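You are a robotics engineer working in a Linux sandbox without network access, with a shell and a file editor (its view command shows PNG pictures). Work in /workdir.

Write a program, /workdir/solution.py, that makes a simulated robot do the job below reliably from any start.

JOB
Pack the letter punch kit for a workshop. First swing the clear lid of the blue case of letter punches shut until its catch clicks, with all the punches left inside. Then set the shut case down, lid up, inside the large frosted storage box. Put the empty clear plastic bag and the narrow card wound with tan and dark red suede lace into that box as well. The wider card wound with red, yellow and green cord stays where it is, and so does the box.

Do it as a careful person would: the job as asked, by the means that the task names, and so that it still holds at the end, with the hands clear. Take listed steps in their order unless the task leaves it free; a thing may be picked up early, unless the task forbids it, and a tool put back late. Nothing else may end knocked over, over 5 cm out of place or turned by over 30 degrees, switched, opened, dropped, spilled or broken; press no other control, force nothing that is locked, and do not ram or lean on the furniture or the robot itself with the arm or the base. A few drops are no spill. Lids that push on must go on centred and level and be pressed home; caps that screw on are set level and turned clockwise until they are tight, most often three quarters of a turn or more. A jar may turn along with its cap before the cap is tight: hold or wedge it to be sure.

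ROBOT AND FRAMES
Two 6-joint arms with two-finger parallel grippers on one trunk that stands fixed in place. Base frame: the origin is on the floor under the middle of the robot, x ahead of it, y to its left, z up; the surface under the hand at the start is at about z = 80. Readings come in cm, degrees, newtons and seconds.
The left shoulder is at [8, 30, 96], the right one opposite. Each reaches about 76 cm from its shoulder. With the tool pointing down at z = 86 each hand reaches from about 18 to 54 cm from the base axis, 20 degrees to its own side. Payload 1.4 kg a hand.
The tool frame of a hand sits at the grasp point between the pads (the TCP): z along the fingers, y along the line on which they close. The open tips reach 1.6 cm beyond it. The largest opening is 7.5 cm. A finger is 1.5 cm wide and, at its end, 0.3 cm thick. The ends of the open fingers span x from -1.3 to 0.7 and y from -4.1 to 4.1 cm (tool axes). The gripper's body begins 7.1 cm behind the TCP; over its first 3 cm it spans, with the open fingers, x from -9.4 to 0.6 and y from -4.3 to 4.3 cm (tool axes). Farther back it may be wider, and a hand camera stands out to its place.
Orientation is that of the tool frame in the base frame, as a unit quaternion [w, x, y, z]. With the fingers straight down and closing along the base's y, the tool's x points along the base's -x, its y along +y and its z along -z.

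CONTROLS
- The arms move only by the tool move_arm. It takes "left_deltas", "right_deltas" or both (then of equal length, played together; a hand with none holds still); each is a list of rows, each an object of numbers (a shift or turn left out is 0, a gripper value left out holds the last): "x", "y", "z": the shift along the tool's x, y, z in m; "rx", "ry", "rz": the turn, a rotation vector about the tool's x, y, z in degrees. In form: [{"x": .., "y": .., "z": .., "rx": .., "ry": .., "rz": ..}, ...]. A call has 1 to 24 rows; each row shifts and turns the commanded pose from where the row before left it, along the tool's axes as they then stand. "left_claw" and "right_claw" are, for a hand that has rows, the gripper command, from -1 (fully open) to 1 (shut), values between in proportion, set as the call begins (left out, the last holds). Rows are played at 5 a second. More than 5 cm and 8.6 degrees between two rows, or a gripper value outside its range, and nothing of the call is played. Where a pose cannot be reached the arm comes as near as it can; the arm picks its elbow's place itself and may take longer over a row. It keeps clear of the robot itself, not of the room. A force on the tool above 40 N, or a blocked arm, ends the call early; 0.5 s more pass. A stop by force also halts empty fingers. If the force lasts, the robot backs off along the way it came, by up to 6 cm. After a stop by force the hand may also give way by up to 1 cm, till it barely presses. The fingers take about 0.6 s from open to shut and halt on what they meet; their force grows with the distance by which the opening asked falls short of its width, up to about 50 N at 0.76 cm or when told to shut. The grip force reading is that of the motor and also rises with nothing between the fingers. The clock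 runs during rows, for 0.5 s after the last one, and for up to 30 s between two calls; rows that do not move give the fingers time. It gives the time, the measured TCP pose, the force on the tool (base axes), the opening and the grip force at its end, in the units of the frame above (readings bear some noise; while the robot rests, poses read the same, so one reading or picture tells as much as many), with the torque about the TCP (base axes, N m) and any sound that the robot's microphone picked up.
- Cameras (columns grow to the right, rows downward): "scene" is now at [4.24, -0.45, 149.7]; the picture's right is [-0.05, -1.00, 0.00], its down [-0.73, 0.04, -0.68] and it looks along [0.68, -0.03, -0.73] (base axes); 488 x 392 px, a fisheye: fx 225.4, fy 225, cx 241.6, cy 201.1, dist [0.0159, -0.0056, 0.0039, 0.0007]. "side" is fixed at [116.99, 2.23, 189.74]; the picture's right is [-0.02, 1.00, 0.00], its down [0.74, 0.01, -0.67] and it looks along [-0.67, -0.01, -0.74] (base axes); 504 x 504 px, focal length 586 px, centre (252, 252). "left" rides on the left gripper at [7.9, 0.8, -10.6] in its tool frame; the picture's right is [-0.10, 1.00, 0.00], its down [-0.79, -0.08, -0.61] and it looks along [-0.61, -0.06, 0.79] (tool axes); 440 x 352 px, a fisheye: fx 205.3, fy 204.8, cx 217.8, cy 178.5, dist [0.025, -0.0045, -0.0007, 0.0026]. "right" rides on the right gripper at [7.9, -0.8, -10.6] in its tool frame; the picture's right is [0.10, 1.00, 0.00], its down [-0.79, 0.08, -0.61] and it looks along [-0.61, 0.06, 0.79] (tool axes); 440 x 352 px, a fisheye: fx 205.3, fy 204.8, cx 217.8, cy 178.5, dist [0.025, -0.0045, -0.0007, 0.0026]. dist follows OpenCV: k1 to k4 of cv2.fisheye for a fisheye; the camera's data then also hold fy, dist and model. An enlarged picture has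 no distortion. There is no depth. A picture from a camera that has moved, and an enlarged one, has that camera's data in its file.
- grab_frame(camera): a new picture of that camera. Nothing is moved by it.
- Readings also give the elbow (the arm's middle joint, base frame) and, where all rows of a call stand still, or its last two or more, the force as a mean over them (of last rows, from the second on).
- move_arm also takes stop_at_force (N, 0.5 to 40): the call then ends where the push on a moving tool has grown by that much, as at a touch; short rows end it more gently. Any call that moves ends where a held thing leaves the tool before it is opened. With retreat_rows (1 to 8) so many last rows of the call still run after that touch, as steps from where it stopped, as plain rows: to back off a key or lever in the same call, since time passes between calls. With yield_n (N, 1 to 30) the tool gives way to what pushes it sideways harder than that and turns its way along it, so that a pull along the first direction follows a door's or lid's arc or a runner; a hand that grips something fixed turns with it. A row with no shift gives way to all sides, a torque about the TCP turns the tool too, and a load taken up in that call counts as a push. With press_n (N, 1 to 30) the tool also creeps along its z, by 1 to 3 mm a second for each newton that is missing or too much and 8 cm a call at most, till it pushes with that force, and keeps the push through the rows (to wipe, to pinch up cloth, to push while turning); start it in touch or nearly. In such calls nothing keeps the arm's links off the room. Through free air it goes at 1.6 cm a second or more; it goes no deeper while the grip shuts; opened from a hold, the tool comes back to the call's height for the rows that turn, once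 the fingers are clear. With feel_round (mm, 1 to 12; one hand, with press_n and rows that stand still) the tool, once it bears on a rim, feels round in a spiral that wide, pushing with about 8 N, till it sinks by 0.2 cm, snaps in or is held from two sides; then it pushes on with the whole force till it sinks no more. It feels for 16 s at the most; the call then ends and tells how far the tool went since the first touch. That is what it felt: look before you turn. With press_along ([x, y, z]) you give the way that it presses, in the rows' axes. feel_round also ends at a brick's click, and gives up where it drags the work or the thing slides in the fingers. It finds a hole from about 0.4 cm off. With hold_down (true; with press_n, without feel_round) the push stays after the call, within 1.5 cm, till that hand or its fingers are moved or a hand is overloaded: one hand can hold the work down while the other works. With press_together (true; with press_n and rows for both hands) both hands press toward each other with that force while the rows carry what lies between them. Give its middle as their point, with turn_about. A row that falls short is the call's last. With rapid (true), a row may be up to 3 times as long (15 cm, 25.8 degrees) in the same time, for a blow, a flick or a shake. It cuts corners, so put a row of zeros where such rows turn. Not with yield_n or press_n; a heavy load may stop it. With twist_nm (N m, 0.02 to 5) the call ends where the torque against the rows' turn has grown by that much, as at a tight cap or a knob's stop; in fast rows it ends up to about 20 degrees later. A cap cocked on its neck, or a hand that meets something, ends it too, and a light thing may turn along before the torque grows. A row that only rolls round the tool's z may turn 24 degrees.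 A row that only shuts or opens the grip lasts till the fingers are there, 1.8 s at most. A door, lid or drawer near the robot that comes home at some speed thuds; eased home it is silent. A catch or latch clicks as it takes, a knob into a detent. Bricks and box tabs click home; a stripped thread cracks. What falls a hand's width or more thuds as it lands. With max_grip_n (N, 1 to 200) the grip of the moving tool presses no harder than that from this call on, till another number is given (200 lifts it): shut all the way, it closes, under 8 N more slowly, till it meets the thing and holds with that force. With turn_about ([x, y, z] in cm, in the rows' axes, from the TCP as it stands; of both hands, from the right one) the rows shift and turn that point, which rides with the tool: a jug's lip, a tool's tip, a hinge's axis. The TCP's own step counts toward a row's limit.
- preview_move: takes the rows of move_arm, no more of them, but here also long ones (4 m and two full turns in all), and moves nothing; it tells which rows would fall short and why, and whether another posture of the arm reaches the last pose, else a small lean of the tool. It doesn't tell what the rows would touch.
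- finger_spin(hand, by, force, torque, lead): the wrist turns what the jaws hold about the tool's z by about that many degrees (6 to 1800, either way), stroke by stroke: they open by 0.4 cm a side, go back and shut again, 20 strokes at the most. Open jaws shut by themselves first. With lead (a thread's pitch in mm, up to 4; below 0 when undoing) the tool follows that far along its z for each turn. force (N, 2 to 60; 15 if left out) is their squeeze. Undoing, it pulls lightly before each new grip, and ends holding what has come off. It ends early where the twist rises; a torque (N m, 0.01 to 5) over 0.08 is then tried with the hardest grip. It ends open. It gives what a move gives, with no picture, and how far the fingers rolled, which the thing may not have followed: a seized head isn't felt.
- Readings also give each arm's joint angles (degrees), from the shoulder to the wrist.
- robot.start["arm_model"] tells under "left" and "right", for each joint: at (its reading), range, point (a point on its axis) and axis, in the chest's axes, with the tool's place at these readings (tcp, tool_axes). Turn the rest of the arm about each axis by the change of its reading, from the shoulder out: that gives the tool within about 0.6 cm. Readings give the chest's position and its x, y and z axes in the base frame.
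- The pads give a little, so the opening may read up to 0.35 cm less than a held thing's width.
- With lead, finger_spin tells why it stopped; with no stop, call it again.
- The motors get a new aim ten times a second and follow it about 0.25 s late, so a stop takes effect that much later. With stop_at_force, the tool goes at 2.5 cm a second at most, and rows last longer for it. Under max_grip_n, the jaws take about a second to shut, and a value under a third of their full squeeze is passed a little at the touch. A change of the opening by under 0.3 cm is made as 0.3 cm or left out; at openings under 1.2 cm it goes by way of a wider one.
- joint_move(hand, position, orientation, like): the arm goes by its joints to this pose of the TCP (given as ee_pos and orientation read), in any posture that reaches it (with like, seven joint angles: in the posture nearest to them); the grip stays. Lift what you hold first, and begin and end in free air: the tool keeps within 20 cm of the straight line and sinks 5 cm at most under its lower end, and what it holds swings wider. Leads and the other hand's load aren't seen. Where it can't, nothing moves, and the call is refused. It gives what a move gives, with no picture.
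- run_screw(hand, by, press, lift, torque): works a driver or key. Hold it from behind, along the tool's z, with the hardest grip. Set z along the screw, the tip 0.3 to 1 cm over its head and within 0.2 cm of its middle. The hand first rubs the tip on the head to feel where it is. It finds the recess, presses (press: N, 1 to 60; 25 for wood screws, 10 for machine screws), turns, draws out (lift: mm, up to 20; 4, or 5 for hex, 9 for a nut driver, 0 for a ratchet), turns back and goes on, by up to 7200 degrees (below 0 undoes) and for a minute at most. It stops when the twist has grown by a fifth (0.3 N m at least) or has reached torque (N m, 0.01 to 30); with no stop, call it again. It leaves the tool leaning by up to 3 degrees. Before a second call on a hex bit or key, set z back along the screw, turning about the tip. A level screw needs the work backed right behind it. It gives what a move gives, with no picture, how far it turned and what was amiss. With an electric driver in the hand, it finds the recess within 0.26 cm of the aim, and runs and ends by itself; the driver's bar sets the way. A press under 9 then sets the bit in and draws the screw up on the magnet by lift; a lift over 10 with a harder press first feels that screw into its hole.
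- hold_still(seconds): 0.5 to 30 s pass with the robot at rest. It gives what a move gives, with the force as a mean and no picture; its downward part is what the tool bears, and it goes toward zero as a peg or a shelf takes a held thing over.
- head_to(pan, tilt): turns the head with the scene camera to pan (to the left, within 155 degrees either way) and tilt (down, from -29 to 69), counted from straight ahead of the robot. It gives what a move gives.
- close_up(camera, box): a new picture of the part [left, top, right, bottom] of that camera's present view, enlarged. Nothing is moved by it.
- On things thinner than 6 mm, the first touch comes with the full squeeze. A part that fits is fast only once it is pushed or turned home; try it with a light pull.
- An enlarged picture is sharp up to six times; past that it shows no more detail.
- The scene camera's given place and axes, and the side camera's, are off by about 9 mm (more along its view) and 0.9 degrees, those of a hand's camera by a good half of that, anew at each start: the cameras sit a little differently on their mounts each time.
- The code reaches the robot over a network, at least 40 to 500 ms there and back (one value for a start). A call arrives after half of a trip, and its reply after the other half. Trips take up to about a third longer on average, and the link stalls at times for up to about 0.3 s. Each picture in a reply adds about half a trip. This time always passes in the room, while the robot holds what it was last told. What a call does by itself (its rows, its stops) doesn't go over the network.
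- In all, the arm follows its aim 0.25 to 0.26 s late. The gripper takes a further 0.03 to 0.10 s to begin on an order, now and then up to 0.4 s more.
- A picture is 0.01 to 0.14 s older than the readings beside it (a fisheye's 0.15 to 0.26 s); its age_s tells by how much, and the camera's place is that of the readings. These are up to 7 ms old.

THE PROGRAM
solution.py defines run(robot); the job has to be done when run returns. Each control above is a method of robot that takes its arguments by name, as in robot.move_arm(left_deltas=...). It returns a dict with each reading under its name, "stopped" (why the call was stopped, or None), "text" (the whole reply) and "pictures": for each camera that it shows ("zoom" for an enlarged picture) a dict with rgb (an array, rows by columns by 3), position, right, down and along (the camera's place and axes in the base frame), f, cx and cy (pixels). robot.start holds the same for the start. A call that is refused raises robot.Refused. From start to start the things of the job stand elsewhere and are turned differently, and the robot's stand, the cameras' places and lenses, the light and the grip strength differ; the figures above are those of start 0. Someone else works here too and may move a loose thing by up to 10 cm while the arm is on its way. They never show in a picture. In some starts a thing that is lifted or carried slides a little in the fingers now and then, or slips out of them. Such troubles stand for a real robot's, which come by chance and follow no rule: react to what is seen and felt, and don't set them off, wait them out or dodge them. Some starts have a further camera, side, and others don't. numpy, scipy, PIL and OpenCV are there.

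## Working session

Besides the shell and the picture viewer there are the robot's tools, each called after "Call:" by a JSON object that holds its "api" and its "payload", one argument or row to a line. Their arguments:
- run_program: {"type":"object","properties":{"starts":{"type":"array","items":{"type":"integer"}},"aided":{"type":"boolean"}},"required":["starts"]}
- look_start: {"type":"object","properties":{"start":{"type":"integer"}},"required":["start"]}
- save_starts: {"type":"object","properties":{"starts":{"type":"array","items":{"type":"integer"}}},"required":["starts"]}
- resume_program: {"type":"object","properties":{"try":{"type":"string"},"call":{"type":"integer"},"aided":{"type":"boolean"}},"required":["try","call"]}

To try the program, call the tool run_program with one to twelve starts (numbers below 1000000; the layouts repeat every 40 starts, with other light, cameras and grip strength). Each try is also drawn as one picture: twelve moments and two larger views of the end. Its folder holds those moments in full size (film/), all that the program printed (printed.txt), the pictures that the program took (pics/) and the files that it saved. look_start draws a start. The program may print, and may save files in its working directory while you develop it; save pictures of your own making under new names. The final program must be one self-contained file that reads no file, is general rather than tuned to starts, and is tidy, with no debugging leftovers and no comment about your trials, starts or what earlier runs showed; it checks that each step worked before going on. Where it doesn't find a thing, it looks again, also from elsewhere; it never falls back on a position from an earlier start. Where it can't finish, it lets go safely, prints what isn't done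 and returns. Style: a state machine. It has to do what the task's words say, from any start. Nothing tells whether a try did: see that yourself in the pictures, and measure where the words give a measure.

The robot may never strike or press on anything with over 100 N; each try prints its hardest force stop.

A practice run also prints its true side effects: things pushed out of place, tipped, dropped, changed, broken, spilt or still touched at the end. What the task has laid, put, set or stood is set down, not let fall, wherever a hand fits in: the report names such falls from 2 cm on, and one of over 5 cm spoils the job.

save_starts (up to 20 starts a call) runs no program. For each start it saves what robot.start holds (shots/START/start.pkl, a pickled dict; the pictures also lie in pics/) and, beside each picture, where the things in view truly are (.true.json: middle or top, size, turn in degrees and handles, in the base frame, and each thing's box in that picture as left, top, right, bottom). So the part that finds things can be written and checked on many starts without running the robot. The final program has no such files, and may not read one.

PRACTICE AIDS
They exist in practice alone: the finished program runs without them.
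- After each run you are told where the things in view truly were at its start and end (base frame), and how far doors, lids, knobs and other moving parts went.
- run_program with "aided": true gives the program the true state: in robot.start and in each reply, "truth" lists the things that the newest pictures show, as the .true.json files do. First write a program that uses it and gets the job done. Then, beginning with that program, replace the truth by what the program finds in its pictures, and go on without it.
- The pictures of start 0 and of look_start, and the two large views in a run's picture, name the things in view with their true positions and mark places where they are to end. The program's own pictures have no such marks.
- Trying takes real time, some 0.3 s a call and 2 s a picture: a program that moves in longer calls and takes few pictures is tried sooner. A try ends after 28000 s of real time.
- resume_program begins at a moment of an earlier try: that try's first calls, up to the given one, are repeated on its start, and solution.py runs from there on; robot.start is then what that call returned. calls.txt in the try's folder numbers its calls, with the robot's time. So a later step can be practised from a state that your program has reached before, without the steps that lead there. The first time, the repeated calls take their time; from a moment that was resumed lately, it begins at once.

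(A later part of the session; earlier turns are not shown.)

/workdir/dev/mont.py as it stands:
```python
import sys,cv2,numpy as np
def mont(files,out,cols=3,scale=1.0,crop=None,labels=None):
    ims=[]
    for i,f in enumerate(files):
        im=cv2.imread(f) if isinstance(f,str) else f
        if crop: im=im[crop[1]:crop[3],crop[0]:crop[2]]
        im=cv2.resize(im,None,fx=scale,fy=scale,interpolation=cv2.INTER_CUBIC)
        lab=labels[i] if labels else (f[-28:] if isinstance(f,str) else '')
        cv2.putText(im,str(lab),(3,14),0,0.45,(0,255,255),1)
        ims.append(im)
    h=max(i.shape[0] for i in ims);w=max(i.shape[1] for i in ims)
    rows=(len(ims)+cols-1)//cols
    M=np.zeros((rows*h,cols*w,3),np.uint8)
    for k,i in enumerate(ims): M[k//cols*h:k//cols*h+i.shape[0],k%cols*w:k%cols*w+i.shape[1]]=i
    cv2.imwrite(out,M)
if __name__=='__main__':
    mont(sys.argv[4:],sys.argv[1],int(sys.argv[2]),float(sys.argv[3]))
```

```bash
cd /workdir; ls; ls dev dev/src runs; cat dev/build.sh
```

```text
__pycache__
dev
pics
runs
shots
solution.py
start0
view
dev:
build.sh
cal1.py
cal2.py
core.py
dbg.py
e1.py
e2.py
e3.py
e4.py
e5.py
load.py
mk.sh
mont.py
pm.py
reach.py
src
summ.py
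t_kin.py
t_plan.py

dev/src:
a_geometry.py
b_arm.py
c_picture.py
e_plan.py

runs:
003_start0
004_start0
005_start0
006_start0
007_start0
008_start14
008_start23
008_start3
#!/bin/bash
cat /workdir/dev/src/*.py "$@" > /workdir/solution.py; python3 -m py_compile /workdir/solution.py
```

```bash
cd /workdir; cat dev/src/a_geometry.py dev/src/b_arm.py
```

```text
from dataclasses import dataclass, field

import cv2
import numpy as np
from scipy import ndimage, optimize
from scipy.spatial.transform import Rotation

# All lengths are in cm and all angles in degrees, in the base frame unless said otherwise.
TABLE_Z = 80.0
TRAVEL_Z = 96.0
UP = np.array([0.0, 0.0, 1.0])
FINGERS_DOWN = np.diag([-1.0, 1.0, -1.0])


# ---------------------------------------------------------------- geometry

def rot(vector):
    return Rotation.from_rotvec(vector, degrees=True).as_matrix()


def rotvec(matrix):
    return Rotation.from_matrix(matrix).as_rotvec(degrees=True)


def heading(yaw):
    return np.array([np.cos(np.radians(yaw)), np.sin(np.radians(yaw)), 0.0])


def azimuth(vector):
    return float(np.degrees(np.arctan2(vector[1], vector[0])))


def wrap(angle, period=360.0):
    return (angle + period / 2) % period - period / 2


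def tool_axes(yaw, tilt=0.0):
    """Fingers down with the hand camera facing along yaw, then tipped forward by tilt."""
    return rot(yaw * UP) @ rot([0.0, -tilt, 0.0]) @ FINGERS_DOWN


@dataclass
class Pose:
    p: np.ndarray
    R: np.ndarray = field(default_factory=lambda: np.eye(3))

    @staticmethod
    def flat(x, y, z, yaw):
        return Pose(np.array([x, y, z], float), rot(yaw * UP))

    @property
    def yaw(self):
        return azimuth(self.R[:, 0])

    @property
    def slope(self):
        return float(np.degrees(np.arccos(np.clip(self.R[2, 2], -1, 1))))

    def __call__(self, points):
        return np.asarray(points, float) @ self.R.T + self.p

    def __matmul__(self, other):
        return Pose(self(other.p), self.R @ other.R)

    def inverse(self):
        return Pose(-self.R.T @ self.p, self.R.T)

    def moved(self, shift, turn=(0.0, 0.0, 0.0)):
        return Pose(self.p + shift, rot(turn) @ self.R)

    def toward(self, other, share):
        return self.moved(share * (other.p - self.p), share * rotvec(other.R @ self.R.T))


# ---------------------------------------------------------------- arms

class Kinematics:
    """A base turn, three parallel pitch joints, a side swing and a roll."""

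    def __init__(self, model, chest):
        used = [i for i, axis in enumerate(model["axis"]) if any(axis)]
        self.at = np.array(model["at"])[used]
        self.low, self.high = np.array(model["range"])[used].T
        self.points = np.array(model["point"])[used] + chest
        self.axes = np.array(model["axis"])[used]
        self.axes /= np.linalg.norm(self.axes, axis=1, keepdims=True)
        self.tool = Pose(np.array(model["tcp"]) + chest,
                         Rotation.from_matrix(np.array(model["tool_axes"]).T).as_matrix())
        self.base = self.points[0]
        wrist = self.points[5] + self.axes[5] * ((self.points[4] - self.points[5]) @ self.axes[5])
        self.wrist = self.tool.inverse()(wrist)
        bearing, hand, swing, roll, centre = self._split(self.tool.p, self.tool.R)
        outward = heading(np.degrees(bearing))
        shoulder, elbow, joint = [(q - self.base) @ outward + 1j * q[2] for q in self.points[1:4]]
        self.shoulder = shoulder
        self.lengths = np.abs([elbow - shoulder, joint - elbow, centre - joint])
        self.signs = np.sign([self.axes[0, 2], 1, 1, 1, self.axes[4] @ outward,
                              self.axes[5] @ self.tool.R[:, 2]])
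        self.offsets = self.at - self.signs * self._angles(self.tool.p, self.tool.R)

    def _split(self, p, R):
        wrist = p + R @ self.wrist - self.base * [1, 1, 0]
        bearing = np.arctan2(wrist[..., 1], wrist[..., 0])
        c, s = np.cos(bearing)[..., None], np.sin(bearing)[..., None]
        out, side = c * R[..., 0, :] + s * R[..., 1, :], c * R[..., 1, :] - s * R[..., 0, :]
        hand = np.arctan2(R[..., 2, 2], out[..., 2])
        hand = np.where(hand > np.pi / 2, hand - 2 * np.pi, hand)
        centre = np.hypot(wrist[..., 0], wrist[..., 1]) + 1j * wrist[..., 2]
        return bearing, hand, np.arcsin(np.clip(side[..., 2], -1, 1)), np.arctan2(side[..., 0], side[..., 1]), centre

    def _angles(self, p, R):
        bearing, hand, swing, roll, centre = self._split(p, R)
        upper, fore, last = self.lengths
        span = centre - last * np.exp(1j * hand) - self.shoulder
        cosine = (np.abs(span) ** 2 - upper ** 2 - fore ** 2) / (2 * upper * fore)
        bend = np.arccos(np.clip(cosine, -1, 1))
        lift = np.angle(span) + np.arctan2(fore * np.sin(bend), upper + fore * np.cos(bend))
        return np.degrees(np.stack([bearing, -lift, bend, lift - bend - hand, swing, roll], -1))

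    def joints(self, p, R):
        return self.offsets + self.signs * self._angles(p, R)

    def margin(self, p, R):
        """Degrees that the joint nearest to a limit (or to a stretched elbow) has left."""
        q = self.joints(p, R)
        room = np.minimum(q - self.low, self.high - q)
        room[..., 2] = np.minimum(room[..., 2], self._angles(p, R)[..., 2] - 12.0)
        return room.min(-1)

    def pose(self, joints):
        chain = Pose(np.zeros(3))
        for axis, point, angle in zip(self.axes, self.points, joints - self.at):
            turn = rot(axis * angle)
            chain = chain @ Pose(point - turn @ point, turn)
        return chain @ self.tool

    def leaned(self, pose, angle):
        """The pose with the fingers tipped away from the arm's base."""
        return pose.moved(0.0, angle * heading(azimuth(pose.p - self.base) - 90))

    def least_lean(self, pose, room=5.0, headroom=0.0):
        angles = np.arange(0.0, 62.0, 2.0)
        turns = rot(angles[:, None] * heading(azimuth(pose.p - self.base) - 90))
        fits = np.flatnonzero(self.margin(pose.p + headroom * UP, turns @ pose.R) >= room)
        return angles[fits[0]] if fits.size else None


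class Link:
    """The robot's controls together with the latest readings."""

    def __init__(self, robot):
        self.robot = robot
        self.readings = robot.start
        self.clicks = 0

    def call(self, control, **arguments):
        reply = getattr(self.robot, control)(**arguments)
        if "clock" in reply:
            self.readings = reply
            self.clicks += any(line.startswith("heard") and "click" in line
                               for line in reply["text"].splitlines())
        return reply

    def picture(self, camera, box=None):
        if box is None:
            return Picture(self.call("grab_frame", camera=camera)["pictures"][camera])
        return Picture(self.call("close_up", camera=camera, box=box)["pictures"]["zoom"])


class Hand:
    def __init__(self, link, side):
        self.link, self.side = link, side
        self.sign = 1 if side == "left" else -1
        self.arm = Kinematics(link.readings["arm_model"][side], np.array(link.readings["chest position"]))
        self.aim = self.pose
        self.rest = Pose(self.arm.base * [1, 1, 0] + 28 * heading(80 * self.sign) + 100 * UP,
                         tool_axes(80 * self.sign))

    @property
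    def pose(self):
        w, x, y, z = self.link.readings[self.side + "_orientation"]
        return Pose(np.array(self.link.readings[self.side + "_ee_pos"]),
                    Rotation.from_quat([x, y, z, w]).as_matrix())

    @property
    def width(self):
        return self.link.readings[self.side + "_width"]

    def _play(self, poses, still, **options):
        rows = []
        for pose in poses:
            step = self.aim.inverse() @ pose
            rows.append(dict(zip(("x", "y", "z", "rx", "ry", "rz"), map(float, [*step.p / 100, *rotvec(step.R)]))))
            self.aim = pose
        reply = self.link.call("move_arm", **{self.side + "_deltas": rows + [{}] * still}, **options)
        if reply["stopped"]:
            self.aim = self.pose
        return not reply["stopped"]

    def follow(self, poses, speed=4.0, still=0, **options):
        """Go through the poses, easing in and out; speed is in cm a row. False if stopped."""
        way = [self.aim, *poses]
        costs = [max(np.linalg.norm(b.p - a.p) / speed,
                     np.linalg.norm(rotvec(b.R @ a.R.T)) / min(7.5, 3.5 * speed), 1e-6)
                 for a, b in zip(way, way[1:])]
        marks = np.r_[0.0, np.cumsum(costs)]
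        calls = int(np.ceil(marks[-1] / 18))
        count = int(np.ceil(marks[-1] / calls + 1.6))
        pace = np.minimum(1.0, 0.4 * np.minimum(np.arange(1, count + 1), np.arange(count, 0, -1)))
        for call in range(calls):
            places = np.interp((call + np.cumsum(pace) / pace.sum()) * marks[-1] / calls, marks, range(len(way)))
            legs = np.minimum(places.astype(int), len(way) - 2)
            steps = [way[i].toward(way[i + 1], place - i) for i, place in zip(legs, places)]
            if not self._play(steps, still, **options):
                return False
        return True

    def grip(self, opening, force=200):
        claw = float(np.clip(1 - opening / 3.75, -1, 1))
        self._play([], 6, **{self.side + "_claw": claw, "max_grip_n": force})
        return self.width

    def column(self, start, height, headroom=0.0):
        """Poses straight up from start, leaning outward just as much as the reach needs."""
        poses, lean = [], 0.0
        for z in np.linspace(start.p[2], height, int(abs(height - start.p[2]) / 1.5) + 2)[1:]:
            pose = Pose(np.r_[start.p[:2], z], start.R)
            lean = max(lean, self.arm.least_lean(pose, headroom=headroom) or 0.0)
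            poses.append(self.arm.leaned(pose, lean))
        return poses

    def rise(self, height, **options):
        return self.aim.p[2] > height - 0.3 or self.follow(self.column(self.aim, height), **options)

    def swing(self, goal):
        """Poses from the present aim to goal by the joints, never sagging between the two."""
        first, last = (self.arm.joints(pose.p, pose.R) for pose in (self.aim, goal))
        poses = []
        for share in np.linspace(0, 1, 12)[1:-1]:
            pose = self.arm.pose(first + share * (last - first))
            pose.p[2] = self.aim.p[2] + share * (goal.p[2] - self.aim.p[2])
            poses.append(pose)
        return poses + [goal]

    def park(self):
        if np.linalg.norm(self.aim.p - self.rest.p) > 1.0:
            self.rise(TRAVEL_Z)
            self.follow(self.swing(self.rest))
```

```bash
cd /workdir; cat dev/src/c_picture.py dev/src/e_plan.py dev/dbg.py dev/load.py dev/t_plan.py
```

```text
# ---------------------------------------------------------------- pictures

class Picture:
    def __init__(self, data):
        self.rgb = data["rgb"].astype(np.float32)
        self.camera = Pose(np.array(data["position"]),
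                           Rotation.from_matrix(np.array([data["right"], data["down"], data["along"]]).T).as_matrix())
        self.focal = np.array([data["f"], data.get("fy", data["f"])])
        self.centre = np.array([data["cx"], data["cy"]])
        self.fisheye = data["dist"] if data.get("model") == "fisheye" else None

    def project(self, points):
        local = self.camera.inverse()(points)
        if self.fisheye is None:
            return self.centre + self.focal * local[..., :2] / local[..., 2:]
        radius = np.maximum(np.linalg.norm(local[..., :2], axis=-1, keepdims=True), 1e-9)
        angle = np.arctan2(radius, local[..., 2:])
        bent = angle * np.polyval([*self.fisheye[::-1], 1.0], angle ** 2)
        return self.centre + self.focal * local[..., :2] * bent / radius


# ---------------------------------------------------------------- planning

# Box: origin under its middle, y along its length. Half sizes are (across, along).
BOX_RIM_Z = 10.5
BOX_FLOOR_Z = 0.3
BOX_INNER_FLOOR = np.array([7.2, 15.0])
BOX_INNER_RIM = np.array([8.1, 15.85])
BOX_OUTER_RIM = np.array([8.65, 16.4])


@dataclass
class Kind:
    """How a thing is handled. Its origin lies under its middle and y runs along its length."""
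    name: str
    half: tuple        # half width and half length
    height: float
    grip_z: float      # height of the grasp point over its underside
    grip_y: tuple      # grasp places along its length, the best first
    widths: tuple      # openings that show it to be in the fingers
    force: float
    release: float     # opening that lets it go
    drop_z: float      # height of the grasp point over the support when it is let go
    carry_z: float     # height of the grasp point in transit
    sag: float         # how far its weight pulls the hand down

    def grasps(self):
        """Tool poses in the thing's frame, each with a cost."""
        rolls = (0, -7, 7) if self.sag == 0 else (0,)
        return [(Pose(np.array([0.0, y, self.grip_z]), rot([0, roll, 0]) @ tool_axes(yaw, tilt)),
                 0.1 * abs(y - self.grip_y[0]) + 0.006 * abs(tilt - 15) + 0.08 * abs(roll))
                for y in self.grip_y for yaw in (90, -90) for tilt in range(-5, 45, 5) for roll in rolls]


CASE = Kind("case", (3.7, 8.5), 5.65, 3.3, (0.0, -0.8, 0.8), (6.6, 7.4), 200, 7.5, 3.3, 96.5, 2.0)
BAG = Kind("bag", (6.0, 6.0), 4.0, 2.0, (0.0,), (0.05, 1.5), 200, 4.0, 3.6, 100.0, 0.0)
CARD = Kind("card", (3.2, 5.6), 2.4, 2.2, (-1.0, 0.0, -2.0), (5.2, 6.8), 12, 7.2, 2.2, 96.0, 0.0)
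KINDS = (CASE, BAG, CARD)


def polyline(corners, spacing=1.2):
    corners = np.array(corners, float)
    return np.vstack([np.linspace(a, b, int(np.linalg.norm(b - a) / spacing) + 2)
                      for a, b in zip(corners, corners[1:])])


def hand_outline(opening):
    """Points on the outside of the fingers, body and camera, in the tool frame."""
    inner = opening / 2
    one_side = polyline([(0.8, inner + 0.3, 1.6), (0.5, inner + 2.7, -5.3), (0.5, inner + 2.7, -6.4),
                         (-9.9, inner + 2.5, -6.4), (-9.9, inner + 2.5, -5.2), (-5.5, inner + 2.0, -3.8),
                         (-0.4, inner + 0.3, 1.6)], 1.6)
    one_side = np.vstack([one_side, [(-9.4, 4.3, -10.0), (0.6, 4.3, -10.0)]])
    camera = np.array([8.7, 0.0, -11.8]) + np.vstack([np.eye(3), -np.eye(3)]) * [1.8, 2.2, 1.8]
    return np.vstack([one_side, one_side * [1, -1, 1], camera, polyline([(-1, 0, -11.4), (7, 0, -11.2)], 2.0),
                      polyline([(-9.4, 0, -7), (-9.4, 0, -13), (-7.3, 0, -20)], 3.0)])


def outside(points, half):
    """Signed distance from a rectangle round the origin, measured along its axes."""
    return (np.abs(points[..., :2]) - half).max(-1)


@dataclass
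class Bench:
    """What was seen last: the box, the things by name, and where the top is bare."""
    box: Pose = None
    things: dict = field(default_factory=dict)
    lid_angle: float = None
    is_bare: object = None

    def in_box(self, pose):
        return outside(self.box.inverse()(pose.p), BOX_INNER_FLOOR) < 0 and pose.p[2] < TABLE_Z + BOX_RIM_Z

    def clearance(self, points, inside, without=None):
        """Least distance of each set of points from the box, the table and the case."""
        local = self.box.inverse()(points)
        if inside:
            share = np.clip(local[..., 2:] / BOX_RIM_Z, 0, 1)
            wall = -outside(local, BOX_INNER_FLOOR + share * (BOX_INNER_RIM - BOX_INNER_FLOOR))
        else:
            wall = outside(local, BOX_OUTER_RIM)
        gap = np.maximum(wall, local[..., 2] - BOX_RIM_Z)
        if without is not CASE and CASE.name in self.things:
            local = self.things[CASE.name].inverse()(points)
            gap = np.minimum(gap, np.maximum(outside(local, CASE.half), local[..., 2] - CASE.height))
        return gap.min(-1)


@dataclass
class Transfer:
    kind: Kind
    hand: Hand
    grasp: Pose
    source: Pose
    target: Pose
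    into_box: bool


class Planner:
    """Chooses hand, grasp and place. A score is about the least clearance in cm; reach counts alike."""

    GOOD = 0.9
    USABLE = 0.2

    def __init__(self, hands):
        self.hands = hands

    @staticmethod
    def reach(hand, kind, p, R, straight):
        arm = hand.arm
        low = np.minimum(arm.margin(p, R), arm.margin(p + straight * UP, R))
        top = p * [1, 1, 0] + (kind.carry_z + kind.sag) * UP
        out = (p - arm.base) * [1, 1, 0]
        axis = np.cross(out / np.linalg.norm(out, axis=-1, keepdims=True), UP)
        high = np.max([arm.margin(top, rot(lean * axis) @ R) for lean in (0, 12, 24)], axis=0)
        return np.minimum(low, high + 3) / 6

    def scores(self, bench, kind, hand, places, picking, inside):
        """Score of each grasp (columns) with the thing at each of the places (rows)."""
        grasps = kind.grasps()
        lift = 0.0 if picking else kind.drop_z - kind.grip_z
        p = np.vstack([place([g.p for g, _ in grasps]) for place in places]) + lift * UP
        R = np.vstack([place.R @ np.array([g.R for g, _ in grasps]) for place in places])
        straight = kind.height - kind.grip_z + 3.0 if picking else 3.0 + kind.sag
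        score = np.minimum(self.reach(hand, kind, p, R, straight), 2.0)
        some = score > -0.5
        points = hand_outline(7.5 if picking else kind.release) @ R[some].transpose(0, 2, 1) + p[some, None]
        score[some] = np.minimum(score[some], bench.clearance(points, inside, kind))
        return score.reshape(len(places), -1) - [cost for _, cost in grasps]

    @staticmethod
    def box_places(bench, kind):
        """Places in the box with a cost each: the case at one end, the rest in the room that it leaves."""
        box = bench.box
        if kind is CASE:
            along = BOX_INNER_FLOOR[1] - CASE.half[1] - 0.5
            return [(box @ Pose.flat(0, end * along, BOX_FLOOR_Z, yaw + skew), 0.1 * abs(skew))
                    for end in (1, -1) for yaw in (0, 180) for skew in (0, -6, 6)]
        case = bench.things[CASE.name]
        middle = box.inverse()(case.p)[1]
        end = -np.sign(middle) or 1.0
        near, far = end * middle + CASE.half[1], BOX_INNER_FLOOR[1] + 0.2
        places = []
        if far - near > 2 * CARD.half[1] or kind is BAG:
            shifts, skews = ((0.0, -1.0), (0, -15, 15)) if kind is BAG else ((0.0,), (0, -5, 5))
            places = [(box @ Pose.flat(0, end * ((near + far) / 2 + shift), BOX_FLOOR_Z, yaw + skew),
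                       0.01 * abs(skew) + 0.1 * abs(shift))
                      for shift in shifts for yaw in (0, 180) for skew in skews]
        return places + [(case @ Pose.flat(0, 0, CASE.height, yaw), 1.6) for yaw in (0, 180)]

    def box_scores(self, bench, kind, hand):
        places, costs = zip(*self.box_places(bench, kind))
        return places, self.scores(bench, kind, hand, places, False, True) - np.array(costs)[:, None]

    def room_left(self, bench, case_place):
        """How well the card could be put in after the case has gone to this place."""
        later = Bench(bench.box, {CASE.name: case_place})
        return max(self.box_scores(later, CARD, hand)[1].max() for hand in self.hands)

    @staticmethod
    def table_places(bench, kind):
        """Free places on the table where a thing may be passed on or gripped anew."""
        outline = polyline(np.array([(1, 1), (1, -1), (-1, -1), (-1, 1), (1, 1), (-1, -1)]) * kind.half, 2.0)
        outline = np.c_[outline, np.zeros(len(outline))]
        own = bench.things[kind.name].inverse()
        places = []
        for x in np.arange(28.0, 52.0, 3.0):
            for y in np.arange(-21.0, 22.0, 3.0):
                for yaw in range(0, 360 if kind is CARD else 180, 15):
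                    place = Pose.flat(x, y, TABLE_Z, yaw)
                    points = place(outline)
                    if outside(bench.box.inverse()(points), BOX_OUTER_RIM).min() < 2.5:
                        continue
                    others = [(k, bench.things[k.name]) for k in KINDS if k is not kind and k.name in bench.things]
                    if any(outside(pose.inverse()(points), k.half).min() < 1.5 for k, pose in others):
                        continue
                    if (bench.is_bare(points) | (outside(own(points), kind.half) < 2.5)).all():
                        places.append(place)
        return places

    def plan(self, bench, kind):
        """The next transfer of the thing: into the box if one hand can do that well, else to a better place."""
        source = bench.things[kind.name]
        sources = [source.moved(0, yaw * UP) for yaw in (range(0, 180, 15) if kind is BAG else (0,))]
        grasps = [grasp for grasp, _ in kind.grasps()]
        picks, puts, options = {}, {}, []
        for hand in self.hands:
            picks[hand] = self.scores(bench, kind, hand, sources, True, bench.in_box(source))
            places, put = self.box_scores(bench, kind, hand)
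            if kind is CASE:
                put = np.minimum(put, [[self.room_left(bench, place) + 0.3] for place in places])
            puts[hand] = put.max(0)
            options.append(self.best(kind, hand, grasps, sources, picks[hand], places, put, True))
        score, transfer = max(options, key=lambda option: option[0])
        places = self.table_places(bench, kind) if score < self.GOOD else []
        if places:
            onward = np.max([np.minimum(self.scores(bench, kind, hand, places, True, False), puts[hand]).max(1)
                             for hand in self.hands], axis=0)
            useful = np.flatnonzero(onward > max(onward.max() - 0.3, score + 0.3))
            places = [places[i] for i in useful]
            way = np.array([0.004 * np.linalg.norm(place.p - source.p) for place in places])
            for hand in self.hands if places else ():
                put = np.minimum(self.scores(bench, kind, hand, places, False, False), onward[useful, None] - 0.3)
                options.append(self.best(kind, hand, grasps, sources, picks[hand], places, put - way[:, None], False))
            score, transfer = max(options, key=lambda option: option[0])
        self.score = score
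        return transfer if score > self.USABLE else None

    @staticmethod
    def best(kind, hand, grasps, sources, pick, places, put, into_box):
        first, second = pick.max(0), put.max(0)
        both = np.minimum(first, second)
        g = np.argmax(both + 0.1 * (first + second))
        return both[g], Transfer(kind, hand, grasps[g], sources[pick[:, g].argmax()],
                                 places[put[:, g].argmax()], into_box)


import pickle as _pk, os as _os
_LOG=[]
def log(*a):
    with open('log.txt','a') as f: print(*a,file=f)
_call=Link.call
def _logged(self,control,**kw):
    r=_call(self,control,**kw)
    self.n=getattr(self,'n',0)+1
    if r.get('truth'): self.truth=r['truth']
    if r.get('pictures'):
        tag=getattr(self,'tag','')
        _pk.dump({'pic':list(r['pictures'].values())[0],'cam':kw['camera'],'read':{k:v for k,v in self.readings.items() if k not in('pictures','text','truth','arm_model')},'truth':r.get('truth')},open(f'p{self.n:03d}_{kw["camera"]}{tag}.pkl','wb'))
    if control=='move_arm':
        h='left' if 'left_deltas' in kw else 'right'
        ex=[l for l in r['text'].split('\n') if not l.startswith(('left_','right_','chest','head','clock','left joints','right joints','truth'))]
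        aim=getattr(self,'hands',{}).get(h)
        d='' if aim is None else f"lag={(aim.pose.p-aim.aim.p).round(2)} {rotvec(aim.pose.R@aim.aim.R.T).round(1)}"
        log(f"[{self.n}] t={r['clock']} {h} rows={len(kw[h+'_deltas'])} p={r[h+'_ee_pos']} {d} F={r[h+'_ft_force']} w={r[h+'_width']} g={r[h+'_finger_force']}",r['stopped'] or '',ex or '')
    return r
Link.call=_logged
_hinit=Hand.__init__
def _hi(self,link,side):
    _hinit(self,link,side); link.hands={**getattr(link,'hands',{}),side:self}
Hand.__init__=_hi
def truth(link,name):
    for t in getattr(link,'truth',link.robot.start.get('truth')):
        if t['name']==name and 'centre' in t: return t
import pickle,glob,json,os,time
_D=os.path.dirname(os.path.abspath(__file__))
for _f in sorted(glob.glob(_D+'/src/*.py')): exec(compile(open(_f).read(),_f,'exec'))
def truths(s):
    T={}
    for f in glob.glob(f'{_D}/../shots/{s%40}/pics/*.true.json'):
        for t in json.load(open(f))['things']:
            if t['name']!='letter punch' and 'top' not in t: T[t['name']]=t
    return T
def bench_from(T):
    c=T['letter punch case'];b=T['frosted storage box'];k=T['suede lace card'];g=T['clear cord bag']
    case=Pose.flat(*c['centre'][:2],c['foot_top_z'][0],c['yaw']+90); case=case@Pose.flat(0.2,0,0,0)
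    return Bench(Pose.flat(*b['centre'][:2],80,wrap(b['yaw']+90,180)),{'case':case,'bag':Pose.flat(*g['centre'][:2],80,0),'card':Pose.flat(*k['centre'][:2],k['foot_top_z'][0],k['yaw'])},T['punch case lid']['now'])
class FakeRobot:
    def __init__(s,n): s.start=pickle.load(open(f'{_D}/../shots/{n}/start.pkl','rb'))
from load import *
import sys
for s in map(int,sys.argv[1:]) if sys.argv[1:] else [i for i in range(40) if i!=26]:
    k=Link(FakeRobot(s));H=[Hand(k,'left'),Hand(k,'right')];B=bench_from(truths(s));cx=B.things['case'].p[0]
    B.is_bare=lambda P:np.abs(P[...,0]-cx)<12.5
    pl=Planner(H);o=[];t0=time.time()
    for kind in KINDS:
        for i in range(3):
            t=pl.plan(B,kind)
            if t is None: o.append(f'{kind.name}:NONE {pl.score:.1f}');break
            tp=t.target@t.grasp; tilt=np.degrees(np.arcsin(-(t.grasp.R[2,0])))
            loc=B.box.inverse()(t.target.p)
            o.append(f"{kind.name}:{t.hand.side[0].upper()}{tilt:.0f}"+(f">{'+' if loc[1]>0 else '-'}{'TOP' if loc[2]>2 else ''}" if t.into_box else f"~({t.target.p[0]:.0f},{t.target.p[1]:.0f},{t.target.yaw:.0f})")+f" {pl.score:.1f}")
            B.things[kind.name]=t.target
            if t.into_box: break
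    print(s,' | '.join(o),f'{time.time()-t0:.0f}s')
```

View /workdir/start0/pics/000_side.png

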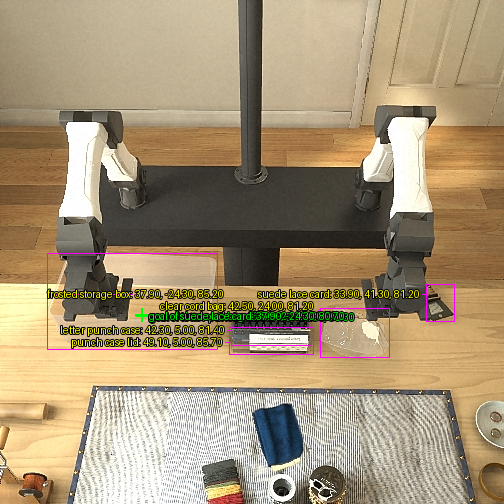

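```bash
cd /workdir; cat dev/e5.py; cat dev/pm.py; ls runs/008_start3; cat dev/e2.py dev/e3.py dev/e4.py; python3 - <<'E'
import json
print(json.dumps([t for t in json.load(open('shots/3/pics/000_scene.true.json'))['things'] if t['name']!='letter punch'])[:3500])
E
```

```text
def run(robot):
    k=Link(robot);L=Hand(k,'left');R=Hand(k,'right')
    for h in(L,R):
        h.rise(TRAVEL_Z); k.picture(h.side); h.park(); k.picture(h.side)
    k.call('head_to',pan=0,tilt=60); full=k.picture('scene')
    def zoom(x0,x1,y0,y1,z1,tag):
        u=full.project(np.array([[x,y,z] for x in(x0,x1) for y in(y0,y1) for z in(80,z1)]))
        k.tag=tag;return k.picture('scene',[int(v) for v in(*u.min(0),*u.max(0))])
    T={n:truth(k,n) for n in('letter punch case','frosted storage box','clear cord bag','suede lace card')}
    zoom(24,62,-76,0,91,'_R');zoom(24,62,-30,30,86,'_M');zoom(22,62,10,66,84,'_L')
    for n,(dx,dy,z),tag in zip(T,((12,14,90),(16,20,91),(12,12,84),(10,10,83)),('_case','_box','_bag','_card')):
        if T[n]: x,y,_=T[n]['centre'];zoom(x-dx,x+dx,y-dy,y+dy,z,tag)
import sys,pickle,glob
from mont import mont
fs=sys.argv[4:]
mont([pickle.load(open(f,'rb'))['pic']['rgb'][:,:,::-1].copy() for f in fs],sys.argv[1],int(sys.argv[2]),float(sys.argv[3]),labels=[f.split('runs/')[-1][:-4] for f in fs])
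calls.txt
film
film.png
log.txt
p002_left.pkl
p004_left.pkl
p006_right.pkl
p008_right.pkl
p010_scene.pkl
p011_scene_R.pkl
p012_scene_M.pkl
p013_scene_L.pkl
p014_scene_case.pkl
p015_scene_box.pkl
p016_scene_bag.pkl
p017_scene_card.pkl
pics
printed.txt
solution.py
def run(robot):
    X=Ex(robot);L,R=X.L,X.Rt
    L.go(L.cp+[0,0,8],tag='up',claw=1); R.go(R.cp+[0,0,9],tag='up')
    X.call('head_to',pan=0,tilt=60); X.scene=X.pic('scene','s0')
    c=np.array(X.T('letter punch case')['centre']); piv=c+[3.9,0,1.2]
    def lid(th,a,b,y=3): t=np.radians(th); return piv+[-a*np.cos(t)+b*np.sin(t),y,a*np.sin(t)+b*np.cos(t)]
    Rr=tool(-20,22,-20); tip=Rr[:,2]*1.6
    def st(n):
        X.zoom('scene',n,c+[2,0,4],45); X.tr()
    L.go(lid(105,5,5.5)-tip+[0,0,6],Rr,tag='above')
    L.go(lid(105,5,5.5)-tip,Rr,tag='behind'); st('a1')
    for th in (90,75,60,45,30,15):
        L.go(lid(th,5,3.8)-tip,Rr,step=1.0,tag=f'th{th}'); st(f'a{th}')
    L.go(lid(0,5.8,5)-tip,Rr,step=1.0,tag='over'); st('a2')
    for b in (4,3.5,3,2.5,2,1.5,1):
        s=L.go(lid(0,5.8,b)-tip,Rr,step=0.3,tag=f'b{b}'); X.pic('left','tmp'); X.tr()
        if 'click' in X.r['text'] or s: break
    st('a3')
    L.go(L.cp+[0,0,8],tag='up'); st('a4')
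    L.go([42.3,21,86],tool(-90,45,-90),tag='end',claw=-1); X.pic('left','g9',[150,130,290,270]);X.zoom('side','g2',c+[0,0,3],55)
def shutlid(X,c):
    L=X.L; piv=c+[3.9,0,1.2]
    def lid(th,a,b,y=3): t=np.radians(th); return piv+[-a*np.cos(t)+b*np.sin(t),y,a*np.sin(t)+b*np.cos(t)]
    Rr=tool(-20,22,-20); tip=Rr[:,2]*1.6
    L.go(lid(105,5,5.5)-tip+[0,0,6],Rr,tag='above',claw=1)
    L.path([(lid(105,5,5.5)-tip,Rr)]+[(lid(th,5,3.8)-tip,Rr) for th in (90,75,60,45,30,15)]+[(lid(0,5.5,4)-tip,Rr)],step=1.5,tag='arc')
    L.go(lid(0,5.5,2)-tip,Rr,step=0.3,tag='press')
    L.go(L.cp+[0,0,8],tag='up')
    L.go([35,35,97],tool(0,10,0),tag='away',claw=-1)
def run(robot):
    X=Ex(robot);L,R=X.L,X.Rt
    L.go(L.cp+[0,0,8],tag='up'); R.go(R.cp+[0,0,9],tag='up')
    X.call('head_to',pan=0,tilt=60); X.scene=X.pic('scene','s0')
    c=np.array(X.T('letter punch case')['centre'])
    X.zoom('scene','o1',c+[2,0,4],38);X.zoom('side','o2',c+[0,0,3],48)
    shutlid(X,c)
    X.zoom('scene','c1',c+[2,0,4],38);X.zoom('side','c2',c+[0,0,3],48)
    g=c+[0.2,0,0]; Rr=tool(90,12,90)
    R.go([*g[:2],95],tool(90,25,90),tag='above'); X.pic('right','h95'); X.pic('right','z95',[130,60,310,240])
    for z in (91,89,88):
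        R.go([*g[:2],z],Rr,tag=f'z{z}',step=1.5); X.pic('right',f'z{z}',[130,60,310,240])
    X.zoom('scene','c3',c+[0,-5,6],60);X.zoom('side','c4',c+[0,-5,6],80)
    for z in (86,84.5,83.3):
        R.go([*g[:2],z],Rr,tag=f'z{z}',step=0.5); X.pic('right',f'z{z}',[130,60,310,240]); X.tr()
    X.zoom('scene','c5',c+[0,-5,6],60);X.zoom('side','c6',c+[0,-5,6],80)
    R.grip(1,tag='shut'); X.pic('right','zs',[130,60,310,240]); X.tr()
    R.go(R.cp+[0,0,5],tag='lift',step=1);X.pic('right','zl',[130,60,310,240]); X.tr()
    R.go(R.cp+[-4,-5,7],tag='lift',step=1);X.pic('right','zl2',[130,60,310,240]); X.tr()
    X.zoom('scene','c7',R.p,60);X.zoom('side','c8',R.p,80)
def run(robot):
    X=Ex(robot);L,R=X.L,X.Rt
    L.go(L.cp+[0,0,8],tag='up'); R.go(R.cp+[0,0,9],tag='up')
    X.call('head_to',pan=0,tilt=60); X.scene=X.pic('scene','s0')
    def tb(): t=X.T('clear cord bag'); print('   bag',t['centre'],t['corners'],t['top_z'])
    def tc(): t=X.T('suede lace card'); print('   card',t['centre'],t['yaw'],t['tilt'],t['foot_top_z'])
    b=np.array(X.T('clear cord bag')['centre']); Rr=tool(0,5,0)
    L.go([*b[:2],92],Rr,tag='above'); X.pic('left','b0',[110,20,330,240])
    L.go([*b[:2],84],Rr,tag='z84',step=1); X.pic('left','b1',[110,20,330,240]);tb()
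    L.go([*b[:2],81.9],Rr,tag='z82',step=0.5); X.pic('left','b2',[110,20,330,240]);tb()
    L.grip(1,tag='shut',n=6); X.pic('left','b3',[110,20,330,240]);tb()
    L.go([*b[:2],94],Rr,tag='lift',step=1.5); X.pic('left','b4',[110,20,330,240]);tb()
    X.zoom('side','b5',L.p,70); X.zoom('scene','b6',L.p,50)
    L.go([*b[:2],82.6],Rr,tag='down',step=1.5); L.grip(-0.3,tag='open'); L.go([*b[:2],94],Rr,tag='lift',step=1.5,claw=-1);X.pic('left','b7',[110,20,330,240]);tb()
    k=X.T('suede lace card'); c=np.array(k['centre']); Rr=tool(k['yaw']+90,0,0)
    L.go([*c[:2],90],Rr,tag='above'); X.pic('left','k0',[110,20,330,240]);tc()
    L.go([*c[:2],85],Rr,tag='above'); X.pic('left','k1',[110,20,330,240]);tc()
    L.go([*c[:2],81.9],Rr,tag='z82',step=0.5); X.pic('left','k2',[110,20,330,240]);tc()
    L.grip(1,tag='shut',n=7,max_grip_n=10); X.pic('left','k3',[110,20,330,240]);tc()
    L.go([*c[:2],94],Rr,tag='lift',step=1.5); X.pic('left','k4',[110,20,330,240]);tc()
    X.zoom('side','k5',L.p,50)
    L.go([*c[:2],82.0],Rr,tag='down',step=1.5); L.grip(-1,tag='open'); L.go([*c[:2],94],Rr,tag='lift',step=1.5,claw=-1);X.pic('left','k7',[110,20,330,240]);tc()
[{"name": "punch case lid", "centre": [49.1, -15.0, 85.7], "handles": [[48.4, -9.9, 89.9]], "moves": "turns", "axis": [0.0, 1.0, 0.0], "pivot": [46.2, -15.0, 82.6], "now": 105.0, "shut_open": [0.0, 105.0], "box": [242, 205, 290, 228]}, {"name": "letter punch case", "centre": [42.3, -15.0, 81.4], "size": [16.6, 7.0, 2.8], "yaw": -90.0, "tilt": 0, "foot_top_z": [80.0, 82.8], "box": [243, 225, 293, 249]}, {"name": "frosted storage box", "top": [37.8, -55.5, 80.3], "size": [30.0, 14.4], "yaw": 85.0}, {"name": "clear cord bag", "centre": [42.5, 4.0, 81.2], "corners": [[48.6, 7.2, 82.2], [40.1, 10.6, 80.4], [35.0, 0.1, 80.3], [44.8, -4.1, 81.0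]], "top_z": 84.6, "box": [195, 225, 234, 259]}, {"name": "frosted storage box", "centre": [37.8, -55.5, 85.2], "size": [32.8, 17.3, 10.5], "yaw": 85.0, "tilt": 0, "foot_top_z": [80.0, 90.5], "box": [326, 203, 419, 259]}, {"name": "suede lace card", "centre": [48.9, 23.7, 81.2], "size": [6.5, 11.1, 2.4], "yaw": 69.0, "tilt": 0, "foot_top_z": [80.0, 82.4], "box": [152, 216, 174, 245]}]
```

```bash
cd /workdir/dev; python3 pm.py ../view/a.png 3 1.0 ../runs/008_start3/p010_scene.pkl ../runs/008_start3/p011_scene_R.pkl ../runs/008_start3/p012_scene_M.pkl ../runs/008_start3/p013_scene_L.pkl ../runs/008_start3/p014_scene_case.pkl ../runs/008_start3/p015_scene_box.pkl ../runs/008_start3/p016_scene_bag.pkl ../runs/008_start3/p017_scene_card.pkl ../runs/008_start3/p004_left.pkl; cat ../runs/008_start3/log.txt; cat ../runs/008_start3/calls.txt | head -30
```

```text
[1] t=1.4 left rows=4 p=[39.82, 30.01, 95.42] lag=[-0.12 -0.01 -0.58] [0.  0.8 0. ] F=[0.8, -1.3, -3.4] w=7.51 g=0.0  
[3] t=4.6 left rows=11 p=[17.91, 55.46, 99.79] lag=[ 0.1   0.06 -0.21] [-0.3  0.2 -0.8] F=[0.7, -0.7, -0.7] w=7.51 g=0.0  
[5] t=6.4 right rows=4 p=[39.84, -30.21, 95.46] lag=[-0.04 -0.01 -0.54] [ 0.   0.8 -0. ] F=[-2.9, -0.8, -3.2] w=7.51 g=0.1  
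[7] t=9.6 right rows=11 p=[17.83, -55.44, 99.98] lag=[ 0.02 -0.08 -0.02] [-0.   0.6  0.4] F=[1.1, -1.4, 0.4] w=7.51 g=0.2  
1 1.4 s move_arm
2 1.6 s grab_frame
3 4.6 s move_arm
4 4.8 s grab_frame
5 6.4 s move_arm
6 6.6 s grab_frame
7 9.6 s move_arm
8 10.0 s grab_frame
9 11.4 s head_to
10 11.6 s grab_frame
11 11.8 s close_up
12 12.1 s close_up
13 12.4 s close_up
14 12.7 s close_up
15 13.0 s close_up
16 13.3 s close_up
17 13.5 s close_up
```

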